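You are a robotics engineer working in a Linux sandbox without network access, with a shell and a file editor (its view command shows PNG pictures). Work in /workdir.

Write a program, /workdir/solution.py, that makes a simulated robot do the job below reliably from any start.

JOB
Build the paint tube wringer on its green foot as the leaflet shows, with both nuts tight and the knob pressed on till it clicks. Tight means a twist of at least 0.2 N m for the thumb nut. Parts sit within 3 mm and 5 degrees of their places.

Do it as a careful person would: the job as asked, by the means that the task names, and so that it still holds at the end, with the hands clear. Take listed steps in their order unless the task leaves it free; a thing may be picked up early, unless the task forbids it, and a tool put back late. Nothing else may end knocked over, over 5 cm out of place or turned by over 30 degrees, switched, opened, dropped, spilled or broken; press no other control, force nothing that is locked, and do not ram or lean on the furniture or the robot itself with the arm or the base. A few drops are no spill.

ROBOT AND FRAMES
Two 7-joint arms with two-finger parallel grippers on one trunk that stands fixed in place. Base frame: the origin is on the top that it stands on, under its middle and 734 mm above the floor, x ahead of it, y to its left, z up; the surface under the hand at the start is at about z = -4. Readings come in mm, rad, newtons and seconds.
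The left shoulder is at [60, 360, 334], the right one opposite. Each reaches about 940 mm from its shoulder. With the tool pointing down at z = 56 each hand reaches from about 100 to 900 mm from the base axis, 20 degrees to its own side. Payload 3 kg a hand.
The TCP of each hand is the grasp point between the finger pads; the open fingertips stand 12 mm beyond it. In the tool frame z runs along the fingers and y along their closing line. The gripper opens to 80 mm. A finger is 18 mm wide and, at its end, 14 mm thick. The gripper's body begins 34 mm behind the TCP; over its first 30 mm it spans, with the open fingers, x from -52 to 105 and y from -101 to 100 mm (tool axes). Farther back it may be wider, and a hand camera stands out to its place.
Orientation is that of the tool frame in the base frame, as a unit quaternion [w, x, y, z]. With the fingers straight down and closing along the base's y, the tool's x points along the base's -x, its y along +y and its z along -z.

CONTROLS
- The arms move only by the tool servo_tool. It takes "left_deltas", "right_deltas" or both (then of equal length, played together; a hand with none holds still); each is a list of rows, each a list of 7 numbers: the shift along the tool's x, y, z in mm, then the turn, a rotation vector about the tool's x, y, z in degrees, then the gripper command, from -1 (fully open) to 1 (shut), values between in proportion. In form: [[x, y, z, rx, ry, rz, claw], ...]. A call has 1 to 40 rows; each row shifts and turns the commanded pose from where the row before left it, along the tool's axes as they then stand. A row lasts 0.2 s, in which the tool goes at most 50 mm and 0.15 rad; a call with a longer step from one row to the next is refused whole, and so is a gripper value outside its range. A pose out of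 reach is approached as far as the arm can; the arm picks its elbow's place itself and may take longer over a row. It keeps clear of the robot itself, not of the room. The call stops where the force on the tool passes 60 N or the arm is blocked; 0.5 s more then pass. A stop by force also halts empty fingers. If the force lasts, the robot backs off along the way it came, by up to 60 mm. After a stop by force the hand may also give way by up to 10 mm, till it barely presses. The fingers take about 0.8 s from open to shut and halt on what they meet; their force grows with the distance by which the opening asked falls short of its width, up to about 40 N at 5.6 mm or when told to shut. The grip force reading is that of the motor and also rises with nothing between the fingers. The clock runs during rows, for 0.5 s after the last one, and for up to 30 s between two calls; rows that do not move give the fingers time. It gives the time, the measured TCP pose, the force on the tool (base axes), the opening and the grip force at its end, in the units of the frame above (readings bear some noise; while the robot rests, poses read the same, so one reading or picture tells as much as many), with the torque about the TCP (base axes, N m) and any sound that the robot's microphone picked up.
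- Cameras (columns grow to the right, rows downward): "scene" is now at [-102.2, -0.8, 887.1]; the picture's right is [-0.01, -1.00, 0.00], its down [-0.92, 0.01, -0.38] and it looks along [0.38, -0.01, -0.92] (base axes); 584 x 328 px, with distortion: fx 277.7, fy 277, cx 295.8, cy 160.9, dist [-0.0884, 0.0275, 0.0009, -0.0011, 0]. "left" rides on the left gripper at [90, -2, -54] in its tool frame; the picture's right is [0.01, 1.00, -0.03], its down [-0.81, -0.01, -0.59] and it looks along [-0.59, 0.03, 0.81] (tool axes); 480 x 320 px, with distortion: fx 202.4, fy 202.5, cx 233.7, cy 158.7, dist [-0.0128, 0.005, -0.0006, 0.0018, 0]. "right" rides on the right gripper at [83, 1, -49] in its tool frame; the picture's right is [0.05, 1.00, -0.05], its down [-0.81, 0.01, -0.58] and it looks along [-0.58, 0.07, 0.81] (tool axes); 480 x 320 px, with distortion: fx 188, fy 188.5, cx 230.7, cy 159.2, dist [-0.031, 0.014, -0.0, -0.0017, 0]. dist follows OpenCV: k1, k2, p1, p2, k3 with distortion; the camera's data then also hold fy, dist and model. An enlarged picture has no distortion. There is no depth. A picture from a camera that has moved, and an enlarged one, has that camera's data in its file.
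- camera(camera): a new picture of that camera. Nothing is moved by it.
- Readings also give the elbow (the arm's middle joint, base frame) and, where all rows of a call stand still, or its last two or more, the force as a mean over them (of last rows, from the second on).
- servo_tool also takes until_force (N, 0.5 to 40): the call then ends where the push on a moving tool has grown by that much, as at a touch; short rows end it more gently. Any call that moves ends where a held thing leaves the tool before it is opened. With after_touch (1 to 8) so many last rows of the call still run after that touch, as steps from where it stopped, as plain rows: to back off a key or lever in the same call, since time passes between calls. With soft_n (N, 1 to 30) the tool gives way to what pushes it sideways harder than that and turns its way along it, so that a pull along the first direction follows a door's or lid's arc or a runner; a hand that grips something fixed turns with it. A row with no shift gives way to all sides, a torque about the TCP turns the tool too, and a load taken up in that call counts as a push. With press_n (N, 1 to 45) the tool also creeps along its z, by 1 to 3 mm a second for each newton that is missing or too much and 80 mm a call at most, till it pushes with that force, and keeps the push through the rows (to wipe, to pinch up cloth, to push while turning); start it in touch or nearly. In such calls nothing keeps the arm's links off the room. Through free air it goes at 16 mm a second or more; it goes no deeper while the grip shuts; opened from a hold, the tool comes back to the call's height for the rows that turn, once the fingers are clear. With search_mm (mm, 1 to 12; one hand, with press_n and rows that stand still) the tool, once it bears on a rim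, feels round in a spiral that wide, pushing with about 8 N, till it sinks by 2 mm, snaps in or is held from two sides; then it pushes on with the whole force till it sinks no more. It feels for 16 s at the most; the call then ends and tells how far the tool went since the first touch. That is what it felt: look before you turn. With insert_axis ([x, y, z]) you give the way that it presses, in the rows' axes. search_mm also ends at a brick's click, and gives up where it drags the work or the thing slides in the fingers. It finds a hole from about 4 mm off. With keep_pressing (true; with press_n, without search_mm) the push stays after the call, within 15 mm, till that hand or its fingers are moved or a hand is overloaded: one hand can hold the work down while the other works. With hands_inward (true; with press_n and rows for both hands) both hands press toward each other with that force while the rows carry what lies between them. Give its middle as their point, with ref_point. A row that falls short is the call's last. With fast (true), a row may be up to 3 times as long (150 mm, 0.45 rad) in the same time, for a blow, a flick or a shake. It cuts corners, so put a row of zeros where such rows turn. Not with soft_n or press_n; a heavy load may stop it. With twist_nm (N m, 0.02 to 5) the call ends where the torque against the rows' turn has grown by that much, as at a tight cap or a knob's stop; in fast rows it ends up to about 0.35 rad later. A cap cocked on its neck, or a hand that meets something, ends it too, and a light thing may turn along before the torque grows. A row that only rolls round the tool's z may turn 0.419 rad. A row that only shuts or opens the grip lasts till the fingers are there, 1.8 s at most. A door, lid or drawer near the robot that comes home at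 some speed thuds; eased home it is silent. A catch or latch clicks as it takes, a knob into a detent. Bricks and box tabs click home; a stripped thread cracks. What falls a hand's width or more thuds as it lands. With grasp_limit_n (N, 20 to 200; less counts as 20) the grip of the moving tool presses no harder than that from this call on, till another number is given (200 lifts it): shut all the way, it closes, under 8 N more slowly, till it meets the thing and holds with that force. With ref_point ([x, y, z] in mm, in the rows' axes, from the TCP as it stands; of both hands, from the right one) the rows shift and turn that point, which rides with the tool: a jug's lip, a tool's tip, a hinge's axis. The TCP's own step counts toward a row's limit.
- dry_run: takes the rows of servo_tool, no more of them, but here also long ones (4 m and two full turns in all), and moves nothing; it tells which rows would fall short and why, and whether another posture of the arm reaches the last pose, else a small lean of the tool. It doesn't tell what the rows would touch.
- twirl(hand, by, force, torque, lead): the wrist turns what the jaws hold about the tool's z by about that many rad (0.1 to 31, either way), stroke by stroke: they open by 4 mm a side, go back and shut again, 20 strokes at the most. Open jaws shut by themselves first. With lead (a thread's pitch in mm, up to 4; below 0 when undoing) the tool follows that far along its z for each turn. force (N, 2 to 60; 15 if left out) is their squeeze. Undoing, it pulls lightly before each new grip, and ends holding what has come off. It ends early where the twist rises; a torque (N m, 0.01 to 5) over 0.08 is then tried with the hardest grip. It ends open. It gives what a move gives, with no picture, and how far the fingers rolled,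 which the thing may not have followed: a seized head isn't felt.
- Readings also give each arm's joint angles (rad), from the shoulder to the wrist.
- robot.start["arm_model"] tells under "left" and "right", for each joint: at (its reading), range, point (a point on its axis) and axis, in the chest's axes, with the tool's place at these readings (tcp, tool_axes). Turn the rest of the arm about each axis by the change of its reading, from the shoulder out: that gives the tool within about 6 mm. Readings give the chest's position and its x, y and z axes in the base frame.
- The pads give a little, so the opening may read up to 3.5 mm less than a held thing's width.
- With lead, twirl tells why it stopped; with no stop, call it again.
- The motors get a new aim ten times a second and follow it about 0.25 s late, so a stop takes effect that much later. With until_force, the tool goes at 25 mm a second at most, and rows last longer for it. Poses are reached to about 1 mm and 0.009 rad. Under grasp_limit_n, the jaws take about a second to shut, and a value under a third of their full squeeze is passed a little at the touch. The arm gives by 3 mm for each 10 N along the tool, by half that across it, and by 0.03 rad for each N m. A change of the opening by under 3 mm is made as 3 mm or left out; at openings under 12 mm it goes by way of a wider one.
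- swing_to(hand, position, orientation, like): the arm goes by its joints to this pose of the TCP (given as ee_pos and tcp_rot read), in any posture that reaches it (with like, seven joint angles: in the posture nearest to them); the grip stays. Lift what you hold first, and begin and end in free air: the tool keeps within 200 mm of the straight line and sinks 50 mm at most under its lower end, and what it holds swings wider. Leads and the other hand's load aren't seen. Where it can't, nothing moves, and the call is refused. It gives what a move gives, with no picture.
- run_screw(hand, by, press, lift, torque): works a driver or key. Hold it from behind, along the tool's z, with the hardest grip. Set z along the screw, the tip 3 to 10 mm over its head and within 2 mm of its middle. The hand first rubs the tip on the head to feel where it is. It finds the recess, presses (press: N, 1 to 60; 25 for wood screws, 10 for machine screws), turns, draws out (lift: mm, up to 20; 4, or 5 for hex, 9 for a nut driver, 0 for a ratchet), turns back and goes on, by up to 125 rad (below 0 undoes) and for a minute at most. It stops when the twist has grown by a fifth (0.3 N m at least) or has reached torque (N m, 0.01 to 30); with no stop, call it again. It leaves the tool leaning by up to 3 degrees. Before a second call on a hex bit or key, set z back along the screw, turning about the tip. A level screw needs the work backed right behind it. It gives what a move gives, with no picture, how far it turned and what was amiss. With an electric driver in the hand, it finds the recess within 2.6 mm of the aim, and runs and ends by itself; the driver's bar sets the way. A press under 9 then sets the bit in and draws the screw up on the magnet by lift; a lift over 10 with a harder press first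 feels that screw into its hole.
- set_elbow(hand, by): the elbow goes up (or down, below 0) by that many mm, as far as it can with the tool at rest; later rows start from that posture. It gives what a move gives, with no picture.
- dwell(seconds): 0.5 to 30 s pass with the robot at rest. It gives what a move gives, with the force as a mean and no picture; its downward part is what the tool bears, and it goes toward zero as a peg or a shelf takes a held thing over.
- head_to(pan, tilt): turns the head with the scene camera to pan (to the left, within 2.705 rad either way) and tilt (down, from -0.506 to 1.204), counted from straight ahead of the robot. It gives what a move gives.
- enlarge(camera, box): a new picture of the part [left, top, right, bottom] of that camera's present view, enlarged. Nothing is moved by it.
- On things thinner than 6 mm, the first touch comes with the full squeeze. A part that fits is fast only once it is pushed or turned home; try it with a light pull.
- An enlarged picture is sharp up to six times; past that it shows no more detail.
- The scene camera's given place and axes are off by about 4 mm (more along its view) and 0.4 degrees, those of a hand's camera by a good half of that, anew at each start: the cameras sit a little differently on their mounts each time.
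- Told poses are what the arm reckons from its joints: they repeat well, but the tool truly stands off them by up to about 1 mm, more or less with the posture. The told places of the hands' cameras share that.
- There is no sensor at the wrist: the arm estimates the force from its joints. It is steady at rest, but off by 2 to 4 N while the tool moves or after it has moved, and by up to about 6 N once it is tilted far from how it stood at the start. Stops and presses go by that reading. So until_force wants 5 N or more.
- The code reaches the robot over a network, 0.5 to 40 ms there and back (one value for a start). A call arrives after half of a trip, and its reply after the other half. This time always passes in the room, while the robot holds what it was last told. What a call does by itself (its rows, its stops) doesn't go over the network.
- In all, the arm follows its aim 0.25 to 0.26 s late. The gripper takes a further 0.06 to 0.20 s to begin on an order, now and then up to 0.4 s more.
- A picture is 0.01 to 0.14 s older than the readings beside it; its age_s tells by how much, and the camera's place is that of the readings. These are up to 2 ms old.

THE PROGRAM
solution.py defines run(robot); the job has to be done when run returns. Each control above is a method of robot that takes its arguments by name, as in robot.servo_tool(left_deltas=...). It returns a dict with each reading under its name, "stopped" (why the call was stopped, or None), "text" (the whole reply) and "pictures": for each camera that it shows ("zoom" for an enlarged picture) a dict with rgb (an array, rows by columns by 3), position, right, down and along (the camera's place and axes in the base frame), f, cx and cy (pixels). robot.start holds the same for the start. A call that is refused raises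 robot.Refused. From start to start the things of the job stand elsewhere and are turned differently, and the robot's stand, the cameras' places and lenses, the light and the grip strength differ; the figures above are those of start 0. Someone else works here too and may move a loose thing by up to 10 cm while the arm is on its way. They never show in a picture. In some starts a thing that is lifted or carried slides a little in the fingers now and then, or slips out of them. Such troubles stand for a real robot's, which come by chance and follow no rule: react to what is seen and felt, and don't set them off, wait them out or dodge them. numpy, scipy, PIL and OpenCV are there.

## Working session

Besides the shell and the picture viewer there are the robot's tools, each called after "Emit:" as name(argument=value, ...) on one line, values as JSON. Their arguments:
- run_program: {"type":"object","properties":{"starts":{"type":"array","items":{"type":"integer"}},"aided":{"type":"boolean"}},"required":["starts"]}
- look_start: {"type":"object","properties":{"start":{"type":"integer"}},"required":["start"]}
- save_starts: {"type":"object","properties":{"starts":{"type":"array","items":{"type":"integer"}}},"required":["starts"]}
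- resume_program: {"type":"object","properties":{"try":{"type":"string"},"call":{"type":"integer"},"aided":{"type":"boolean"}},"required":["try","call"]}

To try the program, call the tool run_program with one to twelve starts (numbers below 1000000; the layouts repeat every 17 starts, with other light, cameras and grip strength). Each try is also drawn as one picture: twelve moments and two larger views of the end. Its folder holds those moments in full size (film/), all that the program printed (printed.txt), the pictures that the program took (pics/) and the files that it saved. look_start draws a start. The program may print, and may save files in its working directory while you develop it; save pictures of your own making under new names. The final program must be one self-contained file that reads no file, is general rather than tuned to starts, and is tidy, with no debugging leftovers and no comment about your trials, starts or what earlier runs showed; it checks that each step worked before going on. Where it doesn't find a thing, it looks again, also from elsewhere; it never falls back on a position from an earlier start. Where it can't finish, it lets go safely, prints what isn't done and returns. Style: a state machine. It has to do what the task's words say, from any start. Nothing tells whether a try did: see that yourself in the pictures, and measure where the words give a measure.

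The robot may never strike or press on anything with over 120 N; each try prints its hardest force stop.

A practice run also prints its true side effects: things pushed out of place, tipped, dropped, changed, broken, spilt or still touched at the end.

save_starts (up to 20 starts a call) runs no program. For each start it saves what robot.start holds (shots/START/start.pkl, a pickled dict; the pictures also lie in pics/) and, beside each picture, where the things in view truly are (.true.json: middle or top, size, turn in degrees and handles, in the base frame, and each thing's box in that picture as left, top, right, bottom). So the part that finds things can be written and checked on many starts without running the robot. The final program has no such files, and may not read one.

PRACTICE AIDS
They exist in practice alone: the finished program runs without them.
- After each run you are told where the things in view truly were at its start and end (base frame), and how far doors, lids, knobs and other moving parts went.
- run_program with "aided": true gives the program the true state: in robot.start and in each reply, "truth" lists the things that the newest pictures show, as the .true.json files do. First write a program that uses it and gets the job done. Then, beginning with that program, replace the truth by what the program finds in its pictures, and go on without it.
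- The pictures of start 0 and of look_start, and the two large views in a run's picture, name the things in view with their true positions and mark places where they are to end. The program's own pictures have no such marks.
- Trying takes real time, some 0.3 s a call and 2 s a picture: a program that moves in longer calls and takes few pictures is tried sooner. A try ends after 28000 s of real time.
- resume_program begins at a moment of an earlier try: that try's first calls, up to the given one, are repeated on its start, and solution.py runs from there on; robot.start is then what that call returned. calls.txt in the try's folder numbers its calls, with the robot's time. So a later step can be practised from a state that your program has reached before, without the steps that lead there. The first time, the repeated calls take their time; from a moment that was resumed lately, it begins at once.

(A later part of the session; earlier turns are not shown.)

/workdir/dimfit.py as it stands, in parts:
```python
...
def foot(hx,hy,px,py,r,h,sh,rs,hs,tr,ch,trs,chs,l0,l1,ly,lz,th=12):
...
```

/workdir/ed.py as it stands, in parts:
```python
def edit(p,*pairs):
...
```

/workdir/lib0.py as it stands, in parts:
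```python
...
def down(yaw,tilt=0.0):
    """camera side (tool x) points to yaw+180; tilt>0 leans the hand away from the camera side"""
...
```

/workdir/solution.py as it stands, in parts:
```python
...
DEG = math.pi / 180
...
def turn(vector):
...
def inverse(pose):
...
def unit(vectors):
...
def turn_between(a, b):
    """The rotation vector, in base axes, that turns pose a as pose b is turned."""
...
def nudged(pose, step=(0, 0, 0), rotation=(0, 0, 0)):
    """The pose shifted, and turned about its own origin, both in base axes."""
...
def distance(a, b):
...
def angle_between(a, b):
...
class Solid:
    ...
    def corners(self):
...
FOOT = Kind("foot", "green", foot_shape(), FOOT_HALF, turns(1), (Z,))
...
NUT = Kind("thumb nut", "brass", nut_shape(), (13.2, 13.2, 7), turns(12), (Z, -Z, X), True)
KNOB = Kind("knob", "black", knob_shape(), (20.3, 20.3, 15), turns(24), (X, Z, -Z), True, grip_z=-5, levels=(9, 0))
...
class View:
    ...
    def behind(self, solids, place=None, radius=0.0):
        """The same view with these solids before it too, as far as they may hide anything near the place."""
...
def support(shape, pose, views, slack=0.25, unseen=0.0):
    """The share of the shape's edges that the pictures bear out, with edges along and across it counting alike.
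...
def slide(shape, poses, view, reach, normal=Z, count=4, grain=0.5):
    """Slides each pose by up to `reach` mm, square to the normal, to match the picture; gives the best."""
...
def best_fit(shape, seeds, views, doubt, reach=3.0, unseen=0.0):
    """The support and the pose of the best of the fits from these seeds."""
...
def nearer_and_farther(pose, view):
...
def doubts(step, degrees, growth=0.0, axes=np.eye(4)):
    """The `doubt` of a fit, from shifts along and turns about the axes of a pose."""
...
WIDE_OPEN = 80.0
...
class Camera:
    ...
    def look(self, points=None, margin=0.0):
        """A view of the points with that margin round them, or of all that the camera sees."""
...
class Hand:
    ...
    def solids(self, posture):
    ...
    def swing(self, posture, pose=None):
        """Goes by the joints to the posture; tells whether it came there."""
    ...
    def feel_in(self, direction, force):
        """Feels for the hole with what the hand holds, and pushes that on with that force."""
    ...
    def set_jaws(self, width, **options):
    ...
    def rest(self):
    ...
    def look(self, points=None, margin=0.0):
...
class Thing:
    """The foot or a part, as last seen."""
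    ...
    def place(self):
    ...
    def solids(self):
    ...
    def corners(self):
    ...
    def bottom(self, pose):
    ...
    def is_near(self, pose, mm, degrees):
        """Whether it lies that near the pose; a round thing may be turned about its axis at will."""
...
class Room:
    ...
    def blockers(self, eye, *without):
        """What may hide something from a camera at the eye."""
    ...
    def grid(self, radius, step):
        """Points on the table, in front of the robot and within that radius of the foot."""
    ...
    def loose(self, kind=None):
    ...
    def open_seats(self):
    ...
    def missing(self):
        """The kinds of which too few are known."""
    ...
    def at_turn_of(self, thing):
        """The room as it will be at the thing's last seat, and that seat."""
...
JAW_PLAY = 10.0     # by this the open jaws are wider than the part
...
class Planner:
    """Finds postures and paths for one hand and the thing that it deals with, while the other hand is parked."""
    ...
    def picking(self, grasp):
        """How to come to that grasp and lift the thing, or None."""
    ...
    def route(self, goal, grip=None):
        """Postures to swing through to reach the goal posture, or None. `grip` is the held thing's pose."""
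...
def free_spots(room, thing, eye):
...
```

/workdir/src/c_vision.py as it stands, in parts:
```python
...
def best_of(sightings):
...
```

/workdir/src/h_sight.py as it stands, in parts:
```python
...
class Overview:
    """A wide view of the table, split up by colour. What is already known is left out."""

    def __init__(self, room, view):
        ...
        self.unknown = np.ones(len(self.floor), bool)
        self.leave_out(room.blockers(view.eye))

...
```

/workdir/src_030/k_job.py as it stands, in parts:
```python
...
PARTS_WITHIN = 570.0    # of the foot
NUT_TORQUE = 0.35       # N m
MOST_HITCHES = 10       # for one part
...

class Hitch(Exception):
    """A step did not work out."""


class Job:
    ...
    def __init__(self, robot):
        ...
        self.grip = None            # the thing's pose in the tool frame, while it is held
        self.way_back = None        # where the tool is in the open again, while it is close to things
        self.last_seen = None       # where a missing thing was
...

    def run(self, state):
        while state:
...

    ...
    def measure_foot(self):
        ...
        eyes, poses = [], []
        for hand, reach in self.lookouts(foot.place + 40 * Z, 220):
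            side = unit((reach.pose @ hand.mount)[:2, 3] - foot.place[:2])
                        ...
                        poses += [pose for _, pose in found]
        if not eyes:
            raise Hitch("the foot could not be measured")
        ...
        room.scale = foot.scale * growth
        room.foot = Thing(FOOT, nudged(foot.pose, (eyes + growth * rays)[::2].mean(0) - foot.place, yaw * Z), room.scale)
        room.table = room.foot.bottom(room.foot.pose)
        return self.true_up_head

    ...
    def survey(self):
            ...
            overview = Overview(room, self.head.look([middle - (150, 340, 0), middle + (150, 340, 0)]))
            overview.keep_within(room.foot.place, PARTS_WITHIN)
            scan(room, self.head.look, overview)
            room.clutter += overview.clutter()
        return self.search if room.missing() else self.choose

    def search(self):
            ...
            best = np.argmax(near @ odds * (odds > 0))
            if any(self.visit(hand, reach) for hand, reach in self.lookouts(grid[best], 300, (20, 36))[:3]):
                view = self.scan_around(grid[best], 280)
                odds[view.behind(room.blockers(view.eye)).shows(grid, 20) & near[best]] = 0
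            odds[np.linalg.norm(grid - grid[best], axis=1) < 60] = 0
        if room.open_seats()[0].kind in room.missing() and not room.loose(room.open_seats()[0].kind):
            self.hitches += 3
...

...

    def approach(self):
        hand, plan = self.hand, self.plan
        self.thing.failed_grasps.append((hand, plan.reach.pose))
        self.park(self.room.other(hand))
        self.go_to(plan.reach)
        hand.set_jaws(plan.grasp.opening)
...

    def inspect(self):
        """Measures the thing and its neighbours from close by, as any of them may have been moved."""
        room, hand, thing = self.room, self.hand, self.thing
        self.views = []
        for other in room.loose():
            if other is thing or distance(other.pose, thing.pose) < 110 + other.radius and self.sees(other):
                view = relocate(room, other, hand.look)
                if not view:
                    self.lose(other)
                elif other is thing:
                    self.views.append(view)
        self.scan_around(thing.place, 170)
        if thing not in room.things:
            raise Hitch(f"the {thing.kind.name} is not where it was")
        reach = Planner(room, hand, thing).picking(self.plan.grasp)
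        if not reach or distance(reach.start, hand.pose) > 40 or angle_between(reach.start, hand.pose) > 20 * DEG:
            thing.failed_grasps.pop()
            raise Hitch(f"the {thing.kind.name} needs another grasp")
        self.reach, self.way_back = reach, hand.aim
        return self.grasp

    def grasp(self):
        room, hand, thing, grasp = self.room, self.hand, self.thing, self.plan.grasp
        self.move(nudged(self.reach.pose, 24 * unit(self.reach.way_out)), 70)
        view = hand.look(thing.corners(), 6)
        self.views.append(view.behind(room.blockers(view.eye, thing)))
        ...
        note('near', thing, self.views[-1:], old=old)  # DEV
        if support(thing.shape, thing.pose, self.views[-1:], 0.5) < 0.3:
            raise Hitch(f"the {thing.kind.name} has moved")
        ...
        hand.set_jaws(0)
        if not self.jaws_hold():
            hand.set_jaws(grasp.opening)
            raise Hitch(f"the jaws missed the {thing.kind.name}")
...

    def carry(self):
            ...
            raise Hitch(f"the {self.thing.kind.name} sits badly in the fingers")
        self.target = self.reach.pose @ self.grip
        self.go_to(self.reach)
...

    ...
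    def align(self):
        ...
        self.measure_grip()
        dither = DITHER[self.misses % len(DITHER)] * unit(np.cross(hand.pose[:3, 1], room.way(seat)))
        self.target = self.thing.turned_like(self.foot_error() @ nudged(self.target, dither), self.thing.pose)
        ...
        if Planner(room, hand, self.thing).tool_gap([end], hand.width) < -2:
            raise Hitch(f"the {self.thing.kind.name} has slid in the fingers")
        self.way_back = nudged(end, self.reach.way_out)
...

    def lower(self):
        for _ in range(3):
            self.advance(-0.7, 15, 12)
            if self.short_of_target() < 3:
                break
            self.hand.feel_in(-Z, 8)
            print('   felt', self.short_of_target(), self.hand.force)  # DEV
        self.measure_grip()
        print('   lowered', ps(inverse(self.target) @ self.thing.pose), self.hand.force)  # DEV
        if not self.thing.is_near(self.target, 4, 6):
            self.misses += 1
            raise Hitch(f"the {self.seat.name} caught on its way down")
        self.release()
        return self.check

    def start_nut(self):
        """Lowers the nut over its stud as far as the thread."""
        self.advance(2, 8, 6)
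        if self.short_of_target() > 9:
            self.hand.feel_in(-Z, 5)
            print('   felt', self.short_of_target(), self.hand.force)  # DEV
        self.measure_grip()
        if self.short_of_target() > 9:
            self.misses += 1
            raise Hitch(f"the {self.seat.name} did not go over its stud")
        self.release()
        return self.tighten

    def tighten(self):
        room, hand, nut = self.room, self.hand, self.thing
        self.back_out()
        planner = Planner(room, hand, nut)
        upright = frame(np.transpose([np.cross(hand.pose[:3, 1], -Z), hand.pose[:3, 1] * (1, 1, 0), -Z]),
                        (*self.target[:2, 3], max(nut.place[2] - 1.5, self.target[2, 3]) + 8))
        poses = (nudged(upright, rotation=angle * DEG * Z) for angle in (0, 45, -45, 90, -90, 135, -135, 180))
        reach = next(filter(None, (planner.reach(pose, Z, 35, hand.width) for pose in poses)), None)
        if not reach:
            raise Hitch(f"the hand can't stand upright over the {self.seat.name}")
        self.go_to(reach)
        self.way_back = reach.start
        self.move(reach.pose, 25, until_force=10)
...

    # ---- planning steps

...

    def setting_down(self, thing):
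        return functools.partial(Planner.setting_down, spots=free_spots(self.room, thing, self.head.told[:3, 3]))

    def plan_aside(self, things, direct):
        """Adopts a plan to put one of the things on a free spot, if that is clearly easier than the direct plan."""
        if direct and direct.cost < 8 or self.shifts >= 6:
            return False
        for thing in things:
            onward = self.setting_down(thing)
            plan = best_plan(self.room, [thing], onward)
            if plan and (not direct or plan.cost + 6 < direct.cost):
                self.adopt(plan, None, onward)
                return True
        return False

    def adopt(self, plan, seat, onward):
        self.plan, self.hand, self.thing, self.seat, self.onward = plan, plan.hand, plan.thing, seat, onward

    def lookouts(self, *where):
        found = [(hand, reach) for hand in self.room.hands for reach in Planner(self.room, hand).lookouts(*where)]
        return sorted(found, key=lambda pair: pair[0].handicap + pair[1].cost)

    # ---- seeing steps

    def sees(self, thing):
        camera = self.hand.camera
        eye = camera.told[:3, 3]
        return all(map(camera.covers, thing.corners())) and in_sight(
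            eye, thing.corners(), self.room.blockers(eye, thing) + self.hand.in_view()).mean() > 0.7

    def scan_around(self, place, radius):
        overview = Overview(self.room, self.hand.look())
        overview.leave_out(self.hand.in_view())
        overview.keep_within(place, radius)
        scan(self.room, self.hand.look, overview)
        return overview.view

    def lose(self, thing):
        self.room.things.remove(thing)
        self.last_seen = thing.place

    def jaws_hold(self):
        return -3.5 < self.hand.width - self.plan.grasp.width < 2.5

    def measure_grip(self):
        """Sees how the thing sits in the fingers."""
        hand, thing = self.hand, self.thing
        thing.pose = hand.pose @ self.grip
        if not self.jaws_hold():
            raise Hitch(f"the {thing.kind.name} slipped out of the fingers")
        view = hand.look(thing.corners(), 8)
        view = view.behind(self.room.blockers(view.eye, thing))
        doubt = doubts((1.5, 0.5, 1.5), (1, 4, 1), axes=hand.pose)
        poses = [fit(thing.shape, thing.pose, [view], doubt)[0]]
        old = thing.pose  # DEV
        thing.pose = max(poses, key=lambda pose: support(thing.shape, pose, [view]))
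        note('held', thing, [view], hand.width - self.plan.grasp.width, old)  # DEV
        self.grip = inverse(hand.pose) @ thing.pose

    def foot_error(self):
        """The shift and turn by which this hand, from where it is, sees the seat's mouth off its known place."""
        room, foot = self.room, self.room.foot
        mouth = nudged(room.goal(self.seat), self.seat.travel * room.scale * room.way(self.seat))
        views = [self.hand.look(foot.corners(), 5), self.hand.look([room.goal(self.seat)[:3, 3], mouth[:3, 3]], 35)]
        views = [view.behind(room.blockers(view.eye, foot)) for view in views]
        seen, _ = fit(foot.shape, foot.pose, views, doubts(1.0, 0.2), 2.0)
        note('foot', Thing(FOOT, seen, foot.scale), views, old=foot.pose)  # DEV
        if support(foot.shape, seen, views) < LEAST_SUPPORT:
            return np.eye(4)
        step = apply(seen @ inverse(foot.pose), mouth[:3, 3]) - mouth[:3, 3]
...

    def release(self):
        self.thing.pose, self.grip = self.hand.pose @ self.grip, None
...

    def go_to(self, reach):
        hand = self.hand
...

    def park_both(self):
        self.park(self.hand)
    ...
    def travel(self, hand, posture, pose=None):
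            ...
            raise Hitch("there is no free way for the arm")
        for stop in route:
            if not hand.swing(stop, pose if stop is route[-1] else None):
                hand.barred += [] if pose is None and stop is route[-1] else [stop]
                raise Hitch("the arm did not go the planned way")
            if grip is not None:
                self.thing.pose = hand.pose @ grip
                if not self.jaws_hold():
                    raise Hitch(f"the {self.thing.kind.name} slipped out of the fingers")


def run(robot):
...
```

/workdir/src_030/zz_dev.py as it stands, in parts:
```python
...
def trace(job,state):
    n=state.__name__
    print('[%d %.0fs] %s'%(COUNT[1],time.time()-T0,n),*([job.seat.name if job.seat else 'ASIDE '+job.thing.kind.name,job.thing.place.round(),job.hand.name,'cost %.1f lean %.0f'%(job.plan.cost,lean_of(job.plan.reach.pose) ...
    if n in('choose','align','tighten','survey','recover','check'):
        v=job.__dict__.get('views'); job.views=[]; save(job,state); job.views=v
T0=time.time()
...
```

```bash
cd /workdir; python3 - <<'EOF'
from ed import edit
edit('h_sight.py',("self.leave_out(room.blockers(view.eye))","self.leave_out(room.blockers(view.eye, room.foot))"),
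("What is already known is left out.","What is known is left out, but for the foot."))
edit('k_job.py',
(("NUT_TORQUE = ","\n\nclass Hitch"),'''MOST_HITCHES = 15       # for one part
MOST_SHIFTS = 6         # of parts to free spots, for one part
DITHER = (0.0, 0.0, 1.3, -1.3)      # sideways, for each try at a seat with the same grip
'''),
(("        self.way_back = None        #","    def run("),'''        self.first_view = None      # of the thing, from the start of the approach
        self.is_fast = False        # the nut's twist has been felt, or the knob's click heard
        self.way_back = None        # where the tool is in the open again, while it is close to things
        self.last_seen = None       # where a missing thing was
        self.failed = None          # the state in which the latest hitch came
        self.hitches = self.misses = self.shifts = 0

'''),
(("        for hand, reach in self.lookouts(foot.place + 40","        if not eyes:"),'''        seeds = [nudged(foot.pose, up * Z, angle * DEG * Z) for up in (-8, -4, 0, 4, 8) for angle in (-2, 0, 2)]
        for hand in self.vantages(foot.place + 40 * Z, 220):
            low = hand.look(foot.corners(), 12)
            if not hand.move(nudged(hand.aim, 100 * Z), 150):
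                continue
            views = [low, hand.look(foot.corners(), 12)]
            found = [match(foot, view, [seeds], 20, doubts(8, 1.5)) for view in views]
            for view, (_, pose) in zip(views, found): note('foot', Thing(FOOT, pose, foot.scale), [view], old=foot.pose)  # DEV
            if all(score > LEAST_SUPPORT for score, _ in found):
                eyes += [view.eye for view in views]
                poses += [pose for _, pose in found]
            if len(eyes) == 6:
                break
'''),
("        room.foot = Thing(FOOT, nudged(foot.pose, (eyes + growth * rays)[::2].mean(0) - foot.place, yaw * Z), room.scale)\n","        place = (eyes + growth * rays)[::2].mean(0)\n        room.foot = Thing(FOOT, nudged(foot.pose, place - foot.place, yaw * Z), room.scale)\n"),
("            overview.keep_within(room.foot.place, PARTS_WITHIN)\n","            overview.keep_within(room.foot.place, PARTS_WITHIN)\n            overview.leave_out(room.decoys)\n"),
("            if any(self.visit(hand, reach) for hand, reach in self.lookouts(grid[best], 300, (20, 36))[:3]):\n","            if any(self.vantages(grid[best], 300, (20, 36))):\n"),
(("        if room.open_seats()[0].kind in room.missing()","    def approach("),'''        kind = room.open_seats()[0].kind
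        if not room.loose(kind):
            room.decoys, self.hitches = [], self.hitches + 4
            raise Hitch(f"no {kind.name} is to be found")
        return self.choose

    # ---- states that fetch a part

    def choose(self):
        """Plans the next part's way to its seat. Parts that are or will be hard to get at go to a free spot first."""
        room = self.room
        if not room.open_seats():
            return self.finish
        seat = room.open_seats()[0]
        things = room.loose(seat.kind)
        if not things:
            return self.survey
        for thing in room.loose():
            if not thing.may_wait and distance(thing.pose, room.foot.pose) < 200:
                thing.may_wait = True
                later, its_seat = room.at_turn_of(thing)
                direct = self.plan_mounting(later, [thing], its_seat, EASY)
                if self.adopt_detour(later, [thing], its_seat, direct):
                    return self.approach
        direct = self.plan_mounting(room, things, seat)
        if not direct:
            things += [other for other in room.loose() if other not in things
                       and any(distance(other.pose, thing.pose) < 110 for thing in things)]
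        if self.adopt_detour(room, things, seat, direct):
            return self.approach
        if not direct:
            return self.reconsider
        self.adopt(direct, seat, self.mounting(seat))
        return self.approach

    def reconsider(self):
        """Takes a close look at parts that seem out of every hand's reach."""
        kind = self.room.open_seats()[0].kind
        for hand in self.room.hands:
            hand.barred = []
        for thing in self.room.loose(kind):
            if thing in self.room.things and any(self.vantages(thing.place, 200)):
                self.look_round(thing)
        self.hitches += 2
        raise Hitch(f"no hand can get at the {kind.name}")

'''),
(("    def inspect(","        if support(thing.shape, thing.pose, self.views[-1:]"),'''    def inspect(self):
        """Measures the thing and its neighbours from close by, as any of them may have been moved."""
        hand, thing = self.hand, self.thing
        self.first_view = self.look_round(thing)
        if not self.first_view:
            raise Hitch(f"the {thing.kind.name} is not where it was")
        reach = Planner(self.room, hand, thing).picking(self.plan.grasp)
        if not reach or distance(reach.start, hand.pose) > 40 or angle_between(reach.start, hand.pose) > 20 * DEG:
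            if not self.hitches:
                thing.failed_grasps.pop()
            raise Hitch(f"the {thing.kind.name} needs another grasp")
        self.reach, self.way_back = reach, hand.aim
        return self.grasp

    def grasp(self):
        room, hand, thing, grasp = self.room, self.hand, self.thing, self.plan.grasp
        if distance(self.reach.start, hand.pose) > 6:
            self.move(self.reach.start, 70)
        self.move(nudged(self.reach.pose, 24 * unit(self.reach.way_out)), 70)
        view = self.look_at(thing, 6)
        old = thing.pose  # DEV
        seeds = nearer_and_farther(thing.pose, self.first_view)
        _, thing.pose = best_fit(thing.shape, seeds, [self.first_view, view], doubts(3, (1, 1, 3)), reach=2.0)
        note('near', thing, [view], old=old)  # DEV
'''),
("support(thing.shape, thing.pose, self.views[-1:], 0.5) < 0.3","support(thing.shape, thing.pose, [view], slack=0.5) < 0.35"),
("        room, hand, thing, grasp = self.room, self.hand, self.thing, self.plan.grasp\n        if distance","        hand, thing, grasp = self.hand, self.thing, self.plan.grasp\n        if distance"),
(("        if not self.jaws_hold():\n            hand.set_jaws(grasp.opening)","        self.target = self.reach.pose @ self.grip"),'''        if not -3.5 < hand.width - grasp.width < 2.5:
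            hand.set_jaws(grasp.opening)
            raise Hitch(f"the jaws missed the {thing.kind.name}")
        self.grip, self.misses, self.is_fast = inverse(hand.pose) @ hand.aim @ grasp.after, 0, False
        self.way_back = nudged(hand.aim, self.reach.way_out)
        if thing.way is None:
            self.move(nudged(hand.aim, 5 * Z), 25)
        thing.way = None
        self.back_out()
        return self.carry

    def carry(self):
        self.measure_grip()
        self.reach = self.onward(Planner(self.room, self.hand, self.thing), self.grip, self.plan.grasp.width)
        if not self.reach or (self.seat and self.misses == len(DITHER)):
            self.seat, self.onward = None, self.setting_down(self.thing)
            self.hand.handicap += self.misses / 2
            raise Hitch(f"the {self.thing.kind.name} has to be taken anew")
'''),
("DITHER[self.misses % len(DITHER)]","DITHER[self.misses]"),
('''            raise Hitch(f"the {self.thing.kind.name} has slid in the fingers")''','''            self.miss("has slid in the fingers")'''),
(("    def lower(","    # ---- planning steps"),'''    def lower(self):
        """Lowers the thing into its seat, or so far down the posts that it slides the rest of the way."""
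        seat, thing, goal = self.seat, self.thing, self.room.goal(self.seat)
        self.advance(-0.7, 15, 12)
        if self.short_of_target() > 3 and self.jaws_hold():
            if seat.may_slide or self.short_of_target() > 26:
                self.straighten()
            else:
                self.hand.feel_in(-Z, 7)
            self.advance(-0.7, 15, 12)
        self.measure_grip()
        print('   lowered', ps(inverse(self.target) @ self.thing.pose), self.hand.force)  # DEV
        height = np.clip(thing.place[2], goal[2, 3], goal[2, 3] + seat.may_slide * self.room.scale)
        if not thing.is_near(nudged(self.target, (height - self.target[2, 3]) * Z), 4.5, 6):
            self.miss("caught on its way down")
        self.release()
        return self.check

    def start_nut(self):
        """Lowers the nut over its stud as far as the thread."""
        self.advance(2, 8, 6)
        if self.short_of_target() > 9 and self.jaws_hold():
            self.hand.feel_in(-Z, 5)
            print('   felt', self.short_of_target(), self.hand.force)  # DEV
        self.measure_grip()
        if self.short_of_target() > 10:
            self.miss("did not go over its stud")
        self.release()
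        return self.tighten

    def tighten(self):
        """Screws the nut down. One that went tight before it was down is first backed off."""
        room = self.room
        self.back_out()
        ways = [(hand, Planner(room, hand, self.thing).twirling(self.seat)) for hand in room.hands]
        ways = [(reach.cost + hand.handicap + 4 * (hand is not self.hand), hand, reach) for hand, reach in ways if reach]
        if not ways:
            raise Hitch(f"no hand can stand upright over the {self.seat.name}")
        _, hand, reach = min(ways, key=lambda way: way[0])
        self.take_turn(hand)
        self.go_to(reach)
        hand.set_jaws(NUT_OPENING)
        pose, self.way_back = self.foot_error() @ reach.pose, reach.start
        for angle in [-10] * self.is_fast + [31] * 5:
            self.move(pose, 25, until_force=12)
            stop = hand.twirl(angle, 15 + 2 * self.hitches)
            print('   at', hand.pose[:3, 3] - pose[:3, 3], turn_between(pose, hand.pose) / DEG)  # DEV
            pose = nudged(pose, rotation=turn_between(pose, hand.pose) * Z)
            self.way_back = nudged(pose, reach.way_out)
            hand.set_jaws(NUT_OPENING)
            if stop and angle > 0:
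                break
        twist = re.search(r"(\\d+\\.\\d+) N m", stop or "")
        self.is_fast = float(twist[1]) >= LEAST_TORQUE if twist else "torque asked for" in (stop or "")
        return self.check

    def press_knob(self):
        hand = self.hand
        hand.clicked = False
        self.advance(8, 8, 8)
        if self.jaws_hold():
            hand.feel_in(-self.room.way(self.seat), 10)
        print('   felt', self.short_of_target(), hand.force, hand.clicked)  # DEV
        for speed in (8, 16):
            if not hand.clicked and self.short_of_target() < 12 and self.jaws_hold():
                hand.move(hand.pose)
                self.advance(-16, speed, 40)
        if not hand.clicked:
            self.miss("did not click home")
        self.is_fast = True
        hand.move(hand.pose)
        self.release()
        return self.check

    def check(self):
        """Sees that the thing sits in its place, from other sides too if it doesn't seem to."""
        thing, goal, sightings = self.thing, self.room.goal(self.seat), []
        self.back_out()
        thing.pose = goal
        for _ in itertools.chain([self.hand], itertools.islice(self.vantages(goal[:3, 3], 200, (50, 36)), 4)):
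            score, pose = self.see_seated(self.seat.travel * self.room.scale if sightings else 10)
            sightings.append((score, pose))
            if score > LEAST_SUPPORT and thing.is_near(pose, 2.8, 4.5):
                if self.is_fast or thing.kind not in (NUT, KNOB):
                    return self.accept
                break
        thing.support, thing.pose = best_of(sightings)
        return self.reject

    def accept(self):
        self.thing.seat = self.seat
        self.hitches = self.shifts = 0
        for hand in self.room.hands:
            hand.barred = []
        return self.choose

    def reject(self):
        """The thing counts as loose again, or as missing."""
        self.thing.way, self.thing.failed_grasps = self.room.way(self.seat), []
        if self.thing.support < LEAST_SUPPORT:
            self.lose(self.thing)
        raise Hitch(f"the {self.seat.name} is not fast in its place")

    # ---- states that end the job or deal with a hitch

    def recover(self):
        """Draws the hand back into the open and tells where to take the job up again."""
        self.back_out()
        self.hand.rest()
        if self.failed == self.measure_foot:
            return self.seek_foot
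        if self.failed in (self.prepare, self.seek_foot, self.true_up_head, self.tighten, self.check):
            return self.failed
        if self.failed == self.reject and self.thing in self.room.loose(NUT):
            return self.tighten
        if self.grip is None:
            return self.choose
        if self.jaws_hold():
            return self.carry
        self.grip = None
        if self.failed in (self.lower, self.start_nut, self.press_knob):
            return self.check
        self.lose(self.thing)
        return self.survey

    def finish(self):
        self.park_both()
        print("The wringer is built.")

    def give_up(self):
        for step in (self.back_out, self.put_aside, self.put_straight_down, self.park_both):
            with contextlib.suppress(Hitch, self.robot.Refused):
                step()
        print("Not done:", ", ".join(seat.name for seat in self.room.open_seats()) or "parking the arms")

'''),
(("    def setting_down(","    def sees("),'''    def setting_down(self, thing):
        spots = free_spots(self.room, thing, self.head.told[:3, 3])
        return functools.partial(Planner.setting_down, spots=spots[:3 + self.hitches // 2])

    def least_gap(self):
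        """How close to things a planned hand may come; closer once the easier ways have failed."""
        return 1.5 if self.hitches < 3 else 0.4

    def plan_mounting(self, room, things, seat, enough=0.0):
        return best_plan(room, things, self.mounting(seat), self.least_gap(), enough)

    def adopt_detour(self, room, things, seat, direct):
        """Adopts a plan to put one of the things on a free spot, if that is clearly easier than the direct plan."""
        if (direct and direct.cost < EASY) or self.shifts >= MOST_SHIFTS:
            return False
        for thing in things:
            onward = self.setting_down(thing)
            first = best_plan(self.room, [thing], onward, self.least_gap())
            if first and direct:
                after, moved = room.with_moved(thing, first.onward.pose @ first.grasp.after)
                second = self.plan_mounting(after, [moved], seat, first.cost)
                if not second or max(first.cost, second.cost) + 5 > direct.cost:
                    continue
            if first:
                self.adopt(first, None, onward)
                return True
        return False

    def adopt(self, plan, seat, onward):
        self.plan, self.thing, self.seat, self.onward = plan, plan.thing, seat, onward

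    # ---- seeing steps

    def vantages(self, place, *how):
        """Takes each hand in turn to different sides from which to look at the place, the easiest first."""
        found = [(hand, reach) for hand in self.room.hands for reach in Planner(self.room, hand).lookouts(place, *how)]
        done, failures = [], 0
        for hand, reach in sorted(found, key=lambda pair: pair[0].handicap + pair[1].cost):
            side = unit((reach.pose @ hand.mount)[:2, 3] - place[:2])
            if failures < 4 and all(side @ other < 0.3 for by, other in done if by is hand):
                self.take_turn(hand)
                try:
                    self.go_to(reach)
                except Hitch:
                    failures += 1
                    continue
                hand.set_jaws(WIDE_OPEN)
                done.append((hand, side))
                yield hand

    def look_at(self, thing, margin, points=None):
        view = self.hand.look(thing.corners() if points is None else points, margin)
        return view.behind(self.room.blockers(view.eye, thing))

'''),
("    def scan_around(",'''    def look_round(self, thing):
        """Brings the scene near the thing up to date; gives the view of the thing, or None if it is gone."""
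        room, views = self.room, {}
        for other in room.loose():
            if other is thing or (distance(other.pose, thing.pose) < 110 + other.radius and self.sees(other)):
                views[other] = relocate(room, other, self.hand.look)
                if not views[other]:
                    self.lose(other)
                    room.decoys += other.solids() if other.support < GOOD_SUPPORT else []
        self.scan_around(thing.place, 170)
        return views[thing] if thing in room.things else None

    def scan_around('''),
(("    def jaws_hold(","    def foot_error("),'''    def jaws_hold(self):
        return self.hand.width > 0.4 * self.plan.grasp.width

    def measure_grip(self):
        """Sees how the thing sits in the fingers. If that can't be made out, the grip is taken to be as it was."""
        hand, thing = self.hand, self.thing
        thing.pose = hand.pose @ self.grip
        if not self.jaws_hold():
            raise Hitch(f"the {thing.kind.name} slipped out of the fingers")
        view = self.look_at(thing, 12)
        score, pose = locate_held(thing, hand.pose, view)
        note('held', Thing(thing.kind, pose, thing.scale), [view], hand.width - self.plan.grasp.width, thing.pose)  # DEV
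        if score > 0.8 * LEAST_SUPPORT:
            thing.pose, self.grip = pose, inverse(hand.pose) @ pose

    def see_seated(self, span):
        """The best sighting of the thing in its seat, or up to that far out of it, or the wrong way round."""
        thing, way, error = self.thing, self.room.way(self.seat), self.foot_error()
        view = self.look_at(thing, 15, np.vstack([thing.corners(), thing.corners() + span * way]))
        seated, doubt = error @ self.room.goal(self.seat), doubts(0.4 + 2 * np.abs(way), 1)
        seeds = [nudged(seated, out * way) @ turn(flip * X) for out in np.arange(0, span, 2) for flip in (0, math.pi)]
        seeds = slide(thing.shape, seeds, view, 1, normal=view.pose[:3, 2], count=5)
        score, pose = best_fit(thing.shape, seeds, [view], doubt, reach=2.0)
        score, pose = best_of([best_fit(thing.shape, [seated], [view], doubt, reach=2.0), (score - 0.08, pose)])
        note('check', Thing(thing.kind, pose, thing.scale), [view], old=seated)  # DEV
        return score, inverse(error) @ pose

'''),
(("        views = [self.hand.look(foot.corners(), 5)","        seen, _ = fit"),'''        views = [self.look_at(foot, 5), self.look_at(foot, 35, [room.goal(self.seat)[:3, 3], mouth[:3, 3]])]
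'''),
("    def release(",'''    def straighten(self):
        """Eases the held thing back a little and brings it in line with its target again."""
        way = self.room.way(self.seat)
        self.hand.move(nudged(self.hand.aim, 5 * way), 25)
        self.measure_grip()
        self.hand.move(nudged(self.target, self.short_of_target() * way) @ inverse(self.grip), 10, until_force=12)

    def release('''),
(("    def go_to(","    def park_both"),'''    def put_aside(self):
        if self.grip is not None:
            self.seat, self.onward = None, self.setting_down(self.thing)
            self.carry()
            self.set_down()

    def put_straight_down(self):
        hand, start = self.hand, self.hand.aim
        if self.grip is not None and self.jaws_hold():
            height = self.thing.bottom(hand.pose @ self.grip) - self.room.table
            hand.move(nudged(start, -height * Z), 25, until_force=8)
            hand.set_jaws(hand.width + JAW_PLAY)
            hand.move(start, 50)
        self.grip = None

    def go_to(self, reach):
        hand = self.hand
        if distance(hand.pose, reach.start) < 15 and angle_between(hand.pose, reach.start) < 10 * DEG:
            self.move(reach.start, 70)
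        else:
            self.travel(hand, reach.posture, reach.start)

    def take_turn(self, hand):
        """Makes this the working hand, with the other one out of its way."""
        self.park(self.room.other(hand))
        self.hand = hand

    def park(self, hand):
        if np.abs(hand.posture - hand.parked).max() > 0.2:
            self.travel(hand, hand.parked)

'''),
(("        for stop in route:","\n\ndef run"),'''        for stop in route:
            arrived = hand.swing(stop, pose if stop is route[-1] else None)
            if grip is not None:
                self.thing.pose = hand.pose @ grip
                if not self.jaws_hold():
                    raise Hitch(f"the {self.thing.kind.name} slipped out of the fingers")
            if not arrived:
                hand.barred += [] if pose is None and stop is route[-1] else [stop]
                raise Hitch("the arm did not go the planned way")
'''),
(("    def approach(","        self.go_to(plan.reach)"),'''    def approach(self):
        plan, hand = self.plan, self.plan.hand
        self.take_turn(hand)
        self.thing.failed_grasps.append((hand, plan.reach.pose))
'''),
("MOST_SHIFTS = 6 ","EASY = 8.0              # a plan that costs less than this needs no detour\nMOST_SHIFTS = 6 "))
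edit('zz_dev.py',("job.hand.name,","job.plan.hand.name,"),("v=job.__dict__.get('views'); job.views=[]; save(job,state); job.views=v","v=job.first_view; job.first_view=None; save(job,state); job.first_view=v"))
EOF
python3 build.py; python3 -m pyflakes solution.py 2>&1 | head; cat sighttest.py | head -40; grep -A3 "left the tool" runs/030_start19/log.txt | head -3; python3 build.py final; awk 'length>120{print FILENAME": "FNR": "length}' solution.py; python3 build.py
```

```text
python3.13: No module named pyflakes
from world import *; from dimfit import campose
import time,sys,os,shutil
D=load(); shutil.rmtree('/tmp/o',ignore_errors=True); os.makedirs('/tmp/o'); OUT[0]='/tmp/o'; OUT[1]=False
for k in [int(a) for a in sys.argv[1:]] or D:
    d=D[k]; W=world(k,D); R=Room(W.hands); R.foot=W.foot; R.scale=W.scale; R.table=W.table
    V=lambda l:View(l['pic'],campose(l['pic'])); T=time.time()
    R.leaflet=find_leaflet(R,lambda *a:V([l for l in d['log'] if l['tag']=='leaflet'][0])); print(k,'leaflet err',(R.leaflet[0].pose-W.leaflet[0].pose)[:3,3].round() if R.leaflet else None,'%.1fs'%(time.time()-T))
    O=[Overview(R,V(l)) for l in d['log'] if l['tag']=='tile'][1]; T=time.time()
    L={kd:O.leads(kd) for kd in (SADDLE,SPACER,TOP_BLOCK,DRIVE_ROLLER,PLATE)}; L[NUT]=L[SADDLE]; L[KNOB]=L[SPACER]
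    O.leave_out([s for t in W.things if t.kind not in(TOP_ROLLER,DRIVE_ROLLER) for s in t.solids()]); L[TOP_ROLLER]=O.leads(TOP_ROLLER)
    o=['%.1fs'%(time.time()-T),[len(v) for v in L.values()]]; T=time.time()
    zs=[l for l in d['log'] if isinstance(l['tag'],dict) and l['tag']['name'] in KN]
    for t in W.things:
        vs=[V(l) for l in zs if KN[l['tag']['name']] is t.kind]
        if not vs: continue
        v=min(vs,key=lambda v:np.linalg.norm(v.project(t.place)-v.size/2))
        p=min(L[t.kind],key=lambda p:np.linalg.norm(p-t.place),default=Z*999)
        if np.linalg.norm(p-t.place)>45: o.append('%s:NOLEAD%s'%(t.kind.name,t.place[:2])); continue
        v=v.behind(R.blockers(v.eye),p,2*t.radius); res=[]
        for kd in [t.kind]+[x for x in (SADDLE,NUT,SPACER,KNOB) if x.colour==t.kind.colour and x is not t.kind]:
            g=Thing(kd,np.eye(4),R.scale); sc,g.pose=recognise(g,v,p,6+.4*max(t.radius,28),[R.table+kd.levels[0]]); res.append((sc,g))
        ok=res[0][1].is_near(t.pose,25,180 if 'roller' in t.kind.name else 20)
        o.append('%s:%s%s'%(t.kind.name.split()[-1][:3],'/'.join('%.0f'%(100*r[0]) for r in res),'' if ok else '!'))
        if not ok: note('L%d'%k,res[0][1],[v])
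    print('   ',*o,'%.0fs'%(time.time()-T),flush=True)
   STOP servo_tool stopped in row 5 (right hand): the held thing left the tool; the commanded pose is now the measured one
[111 197s] carry
Hitch: the brass saddle slipped out of the fingers.
solution.py: 1846: 121
```

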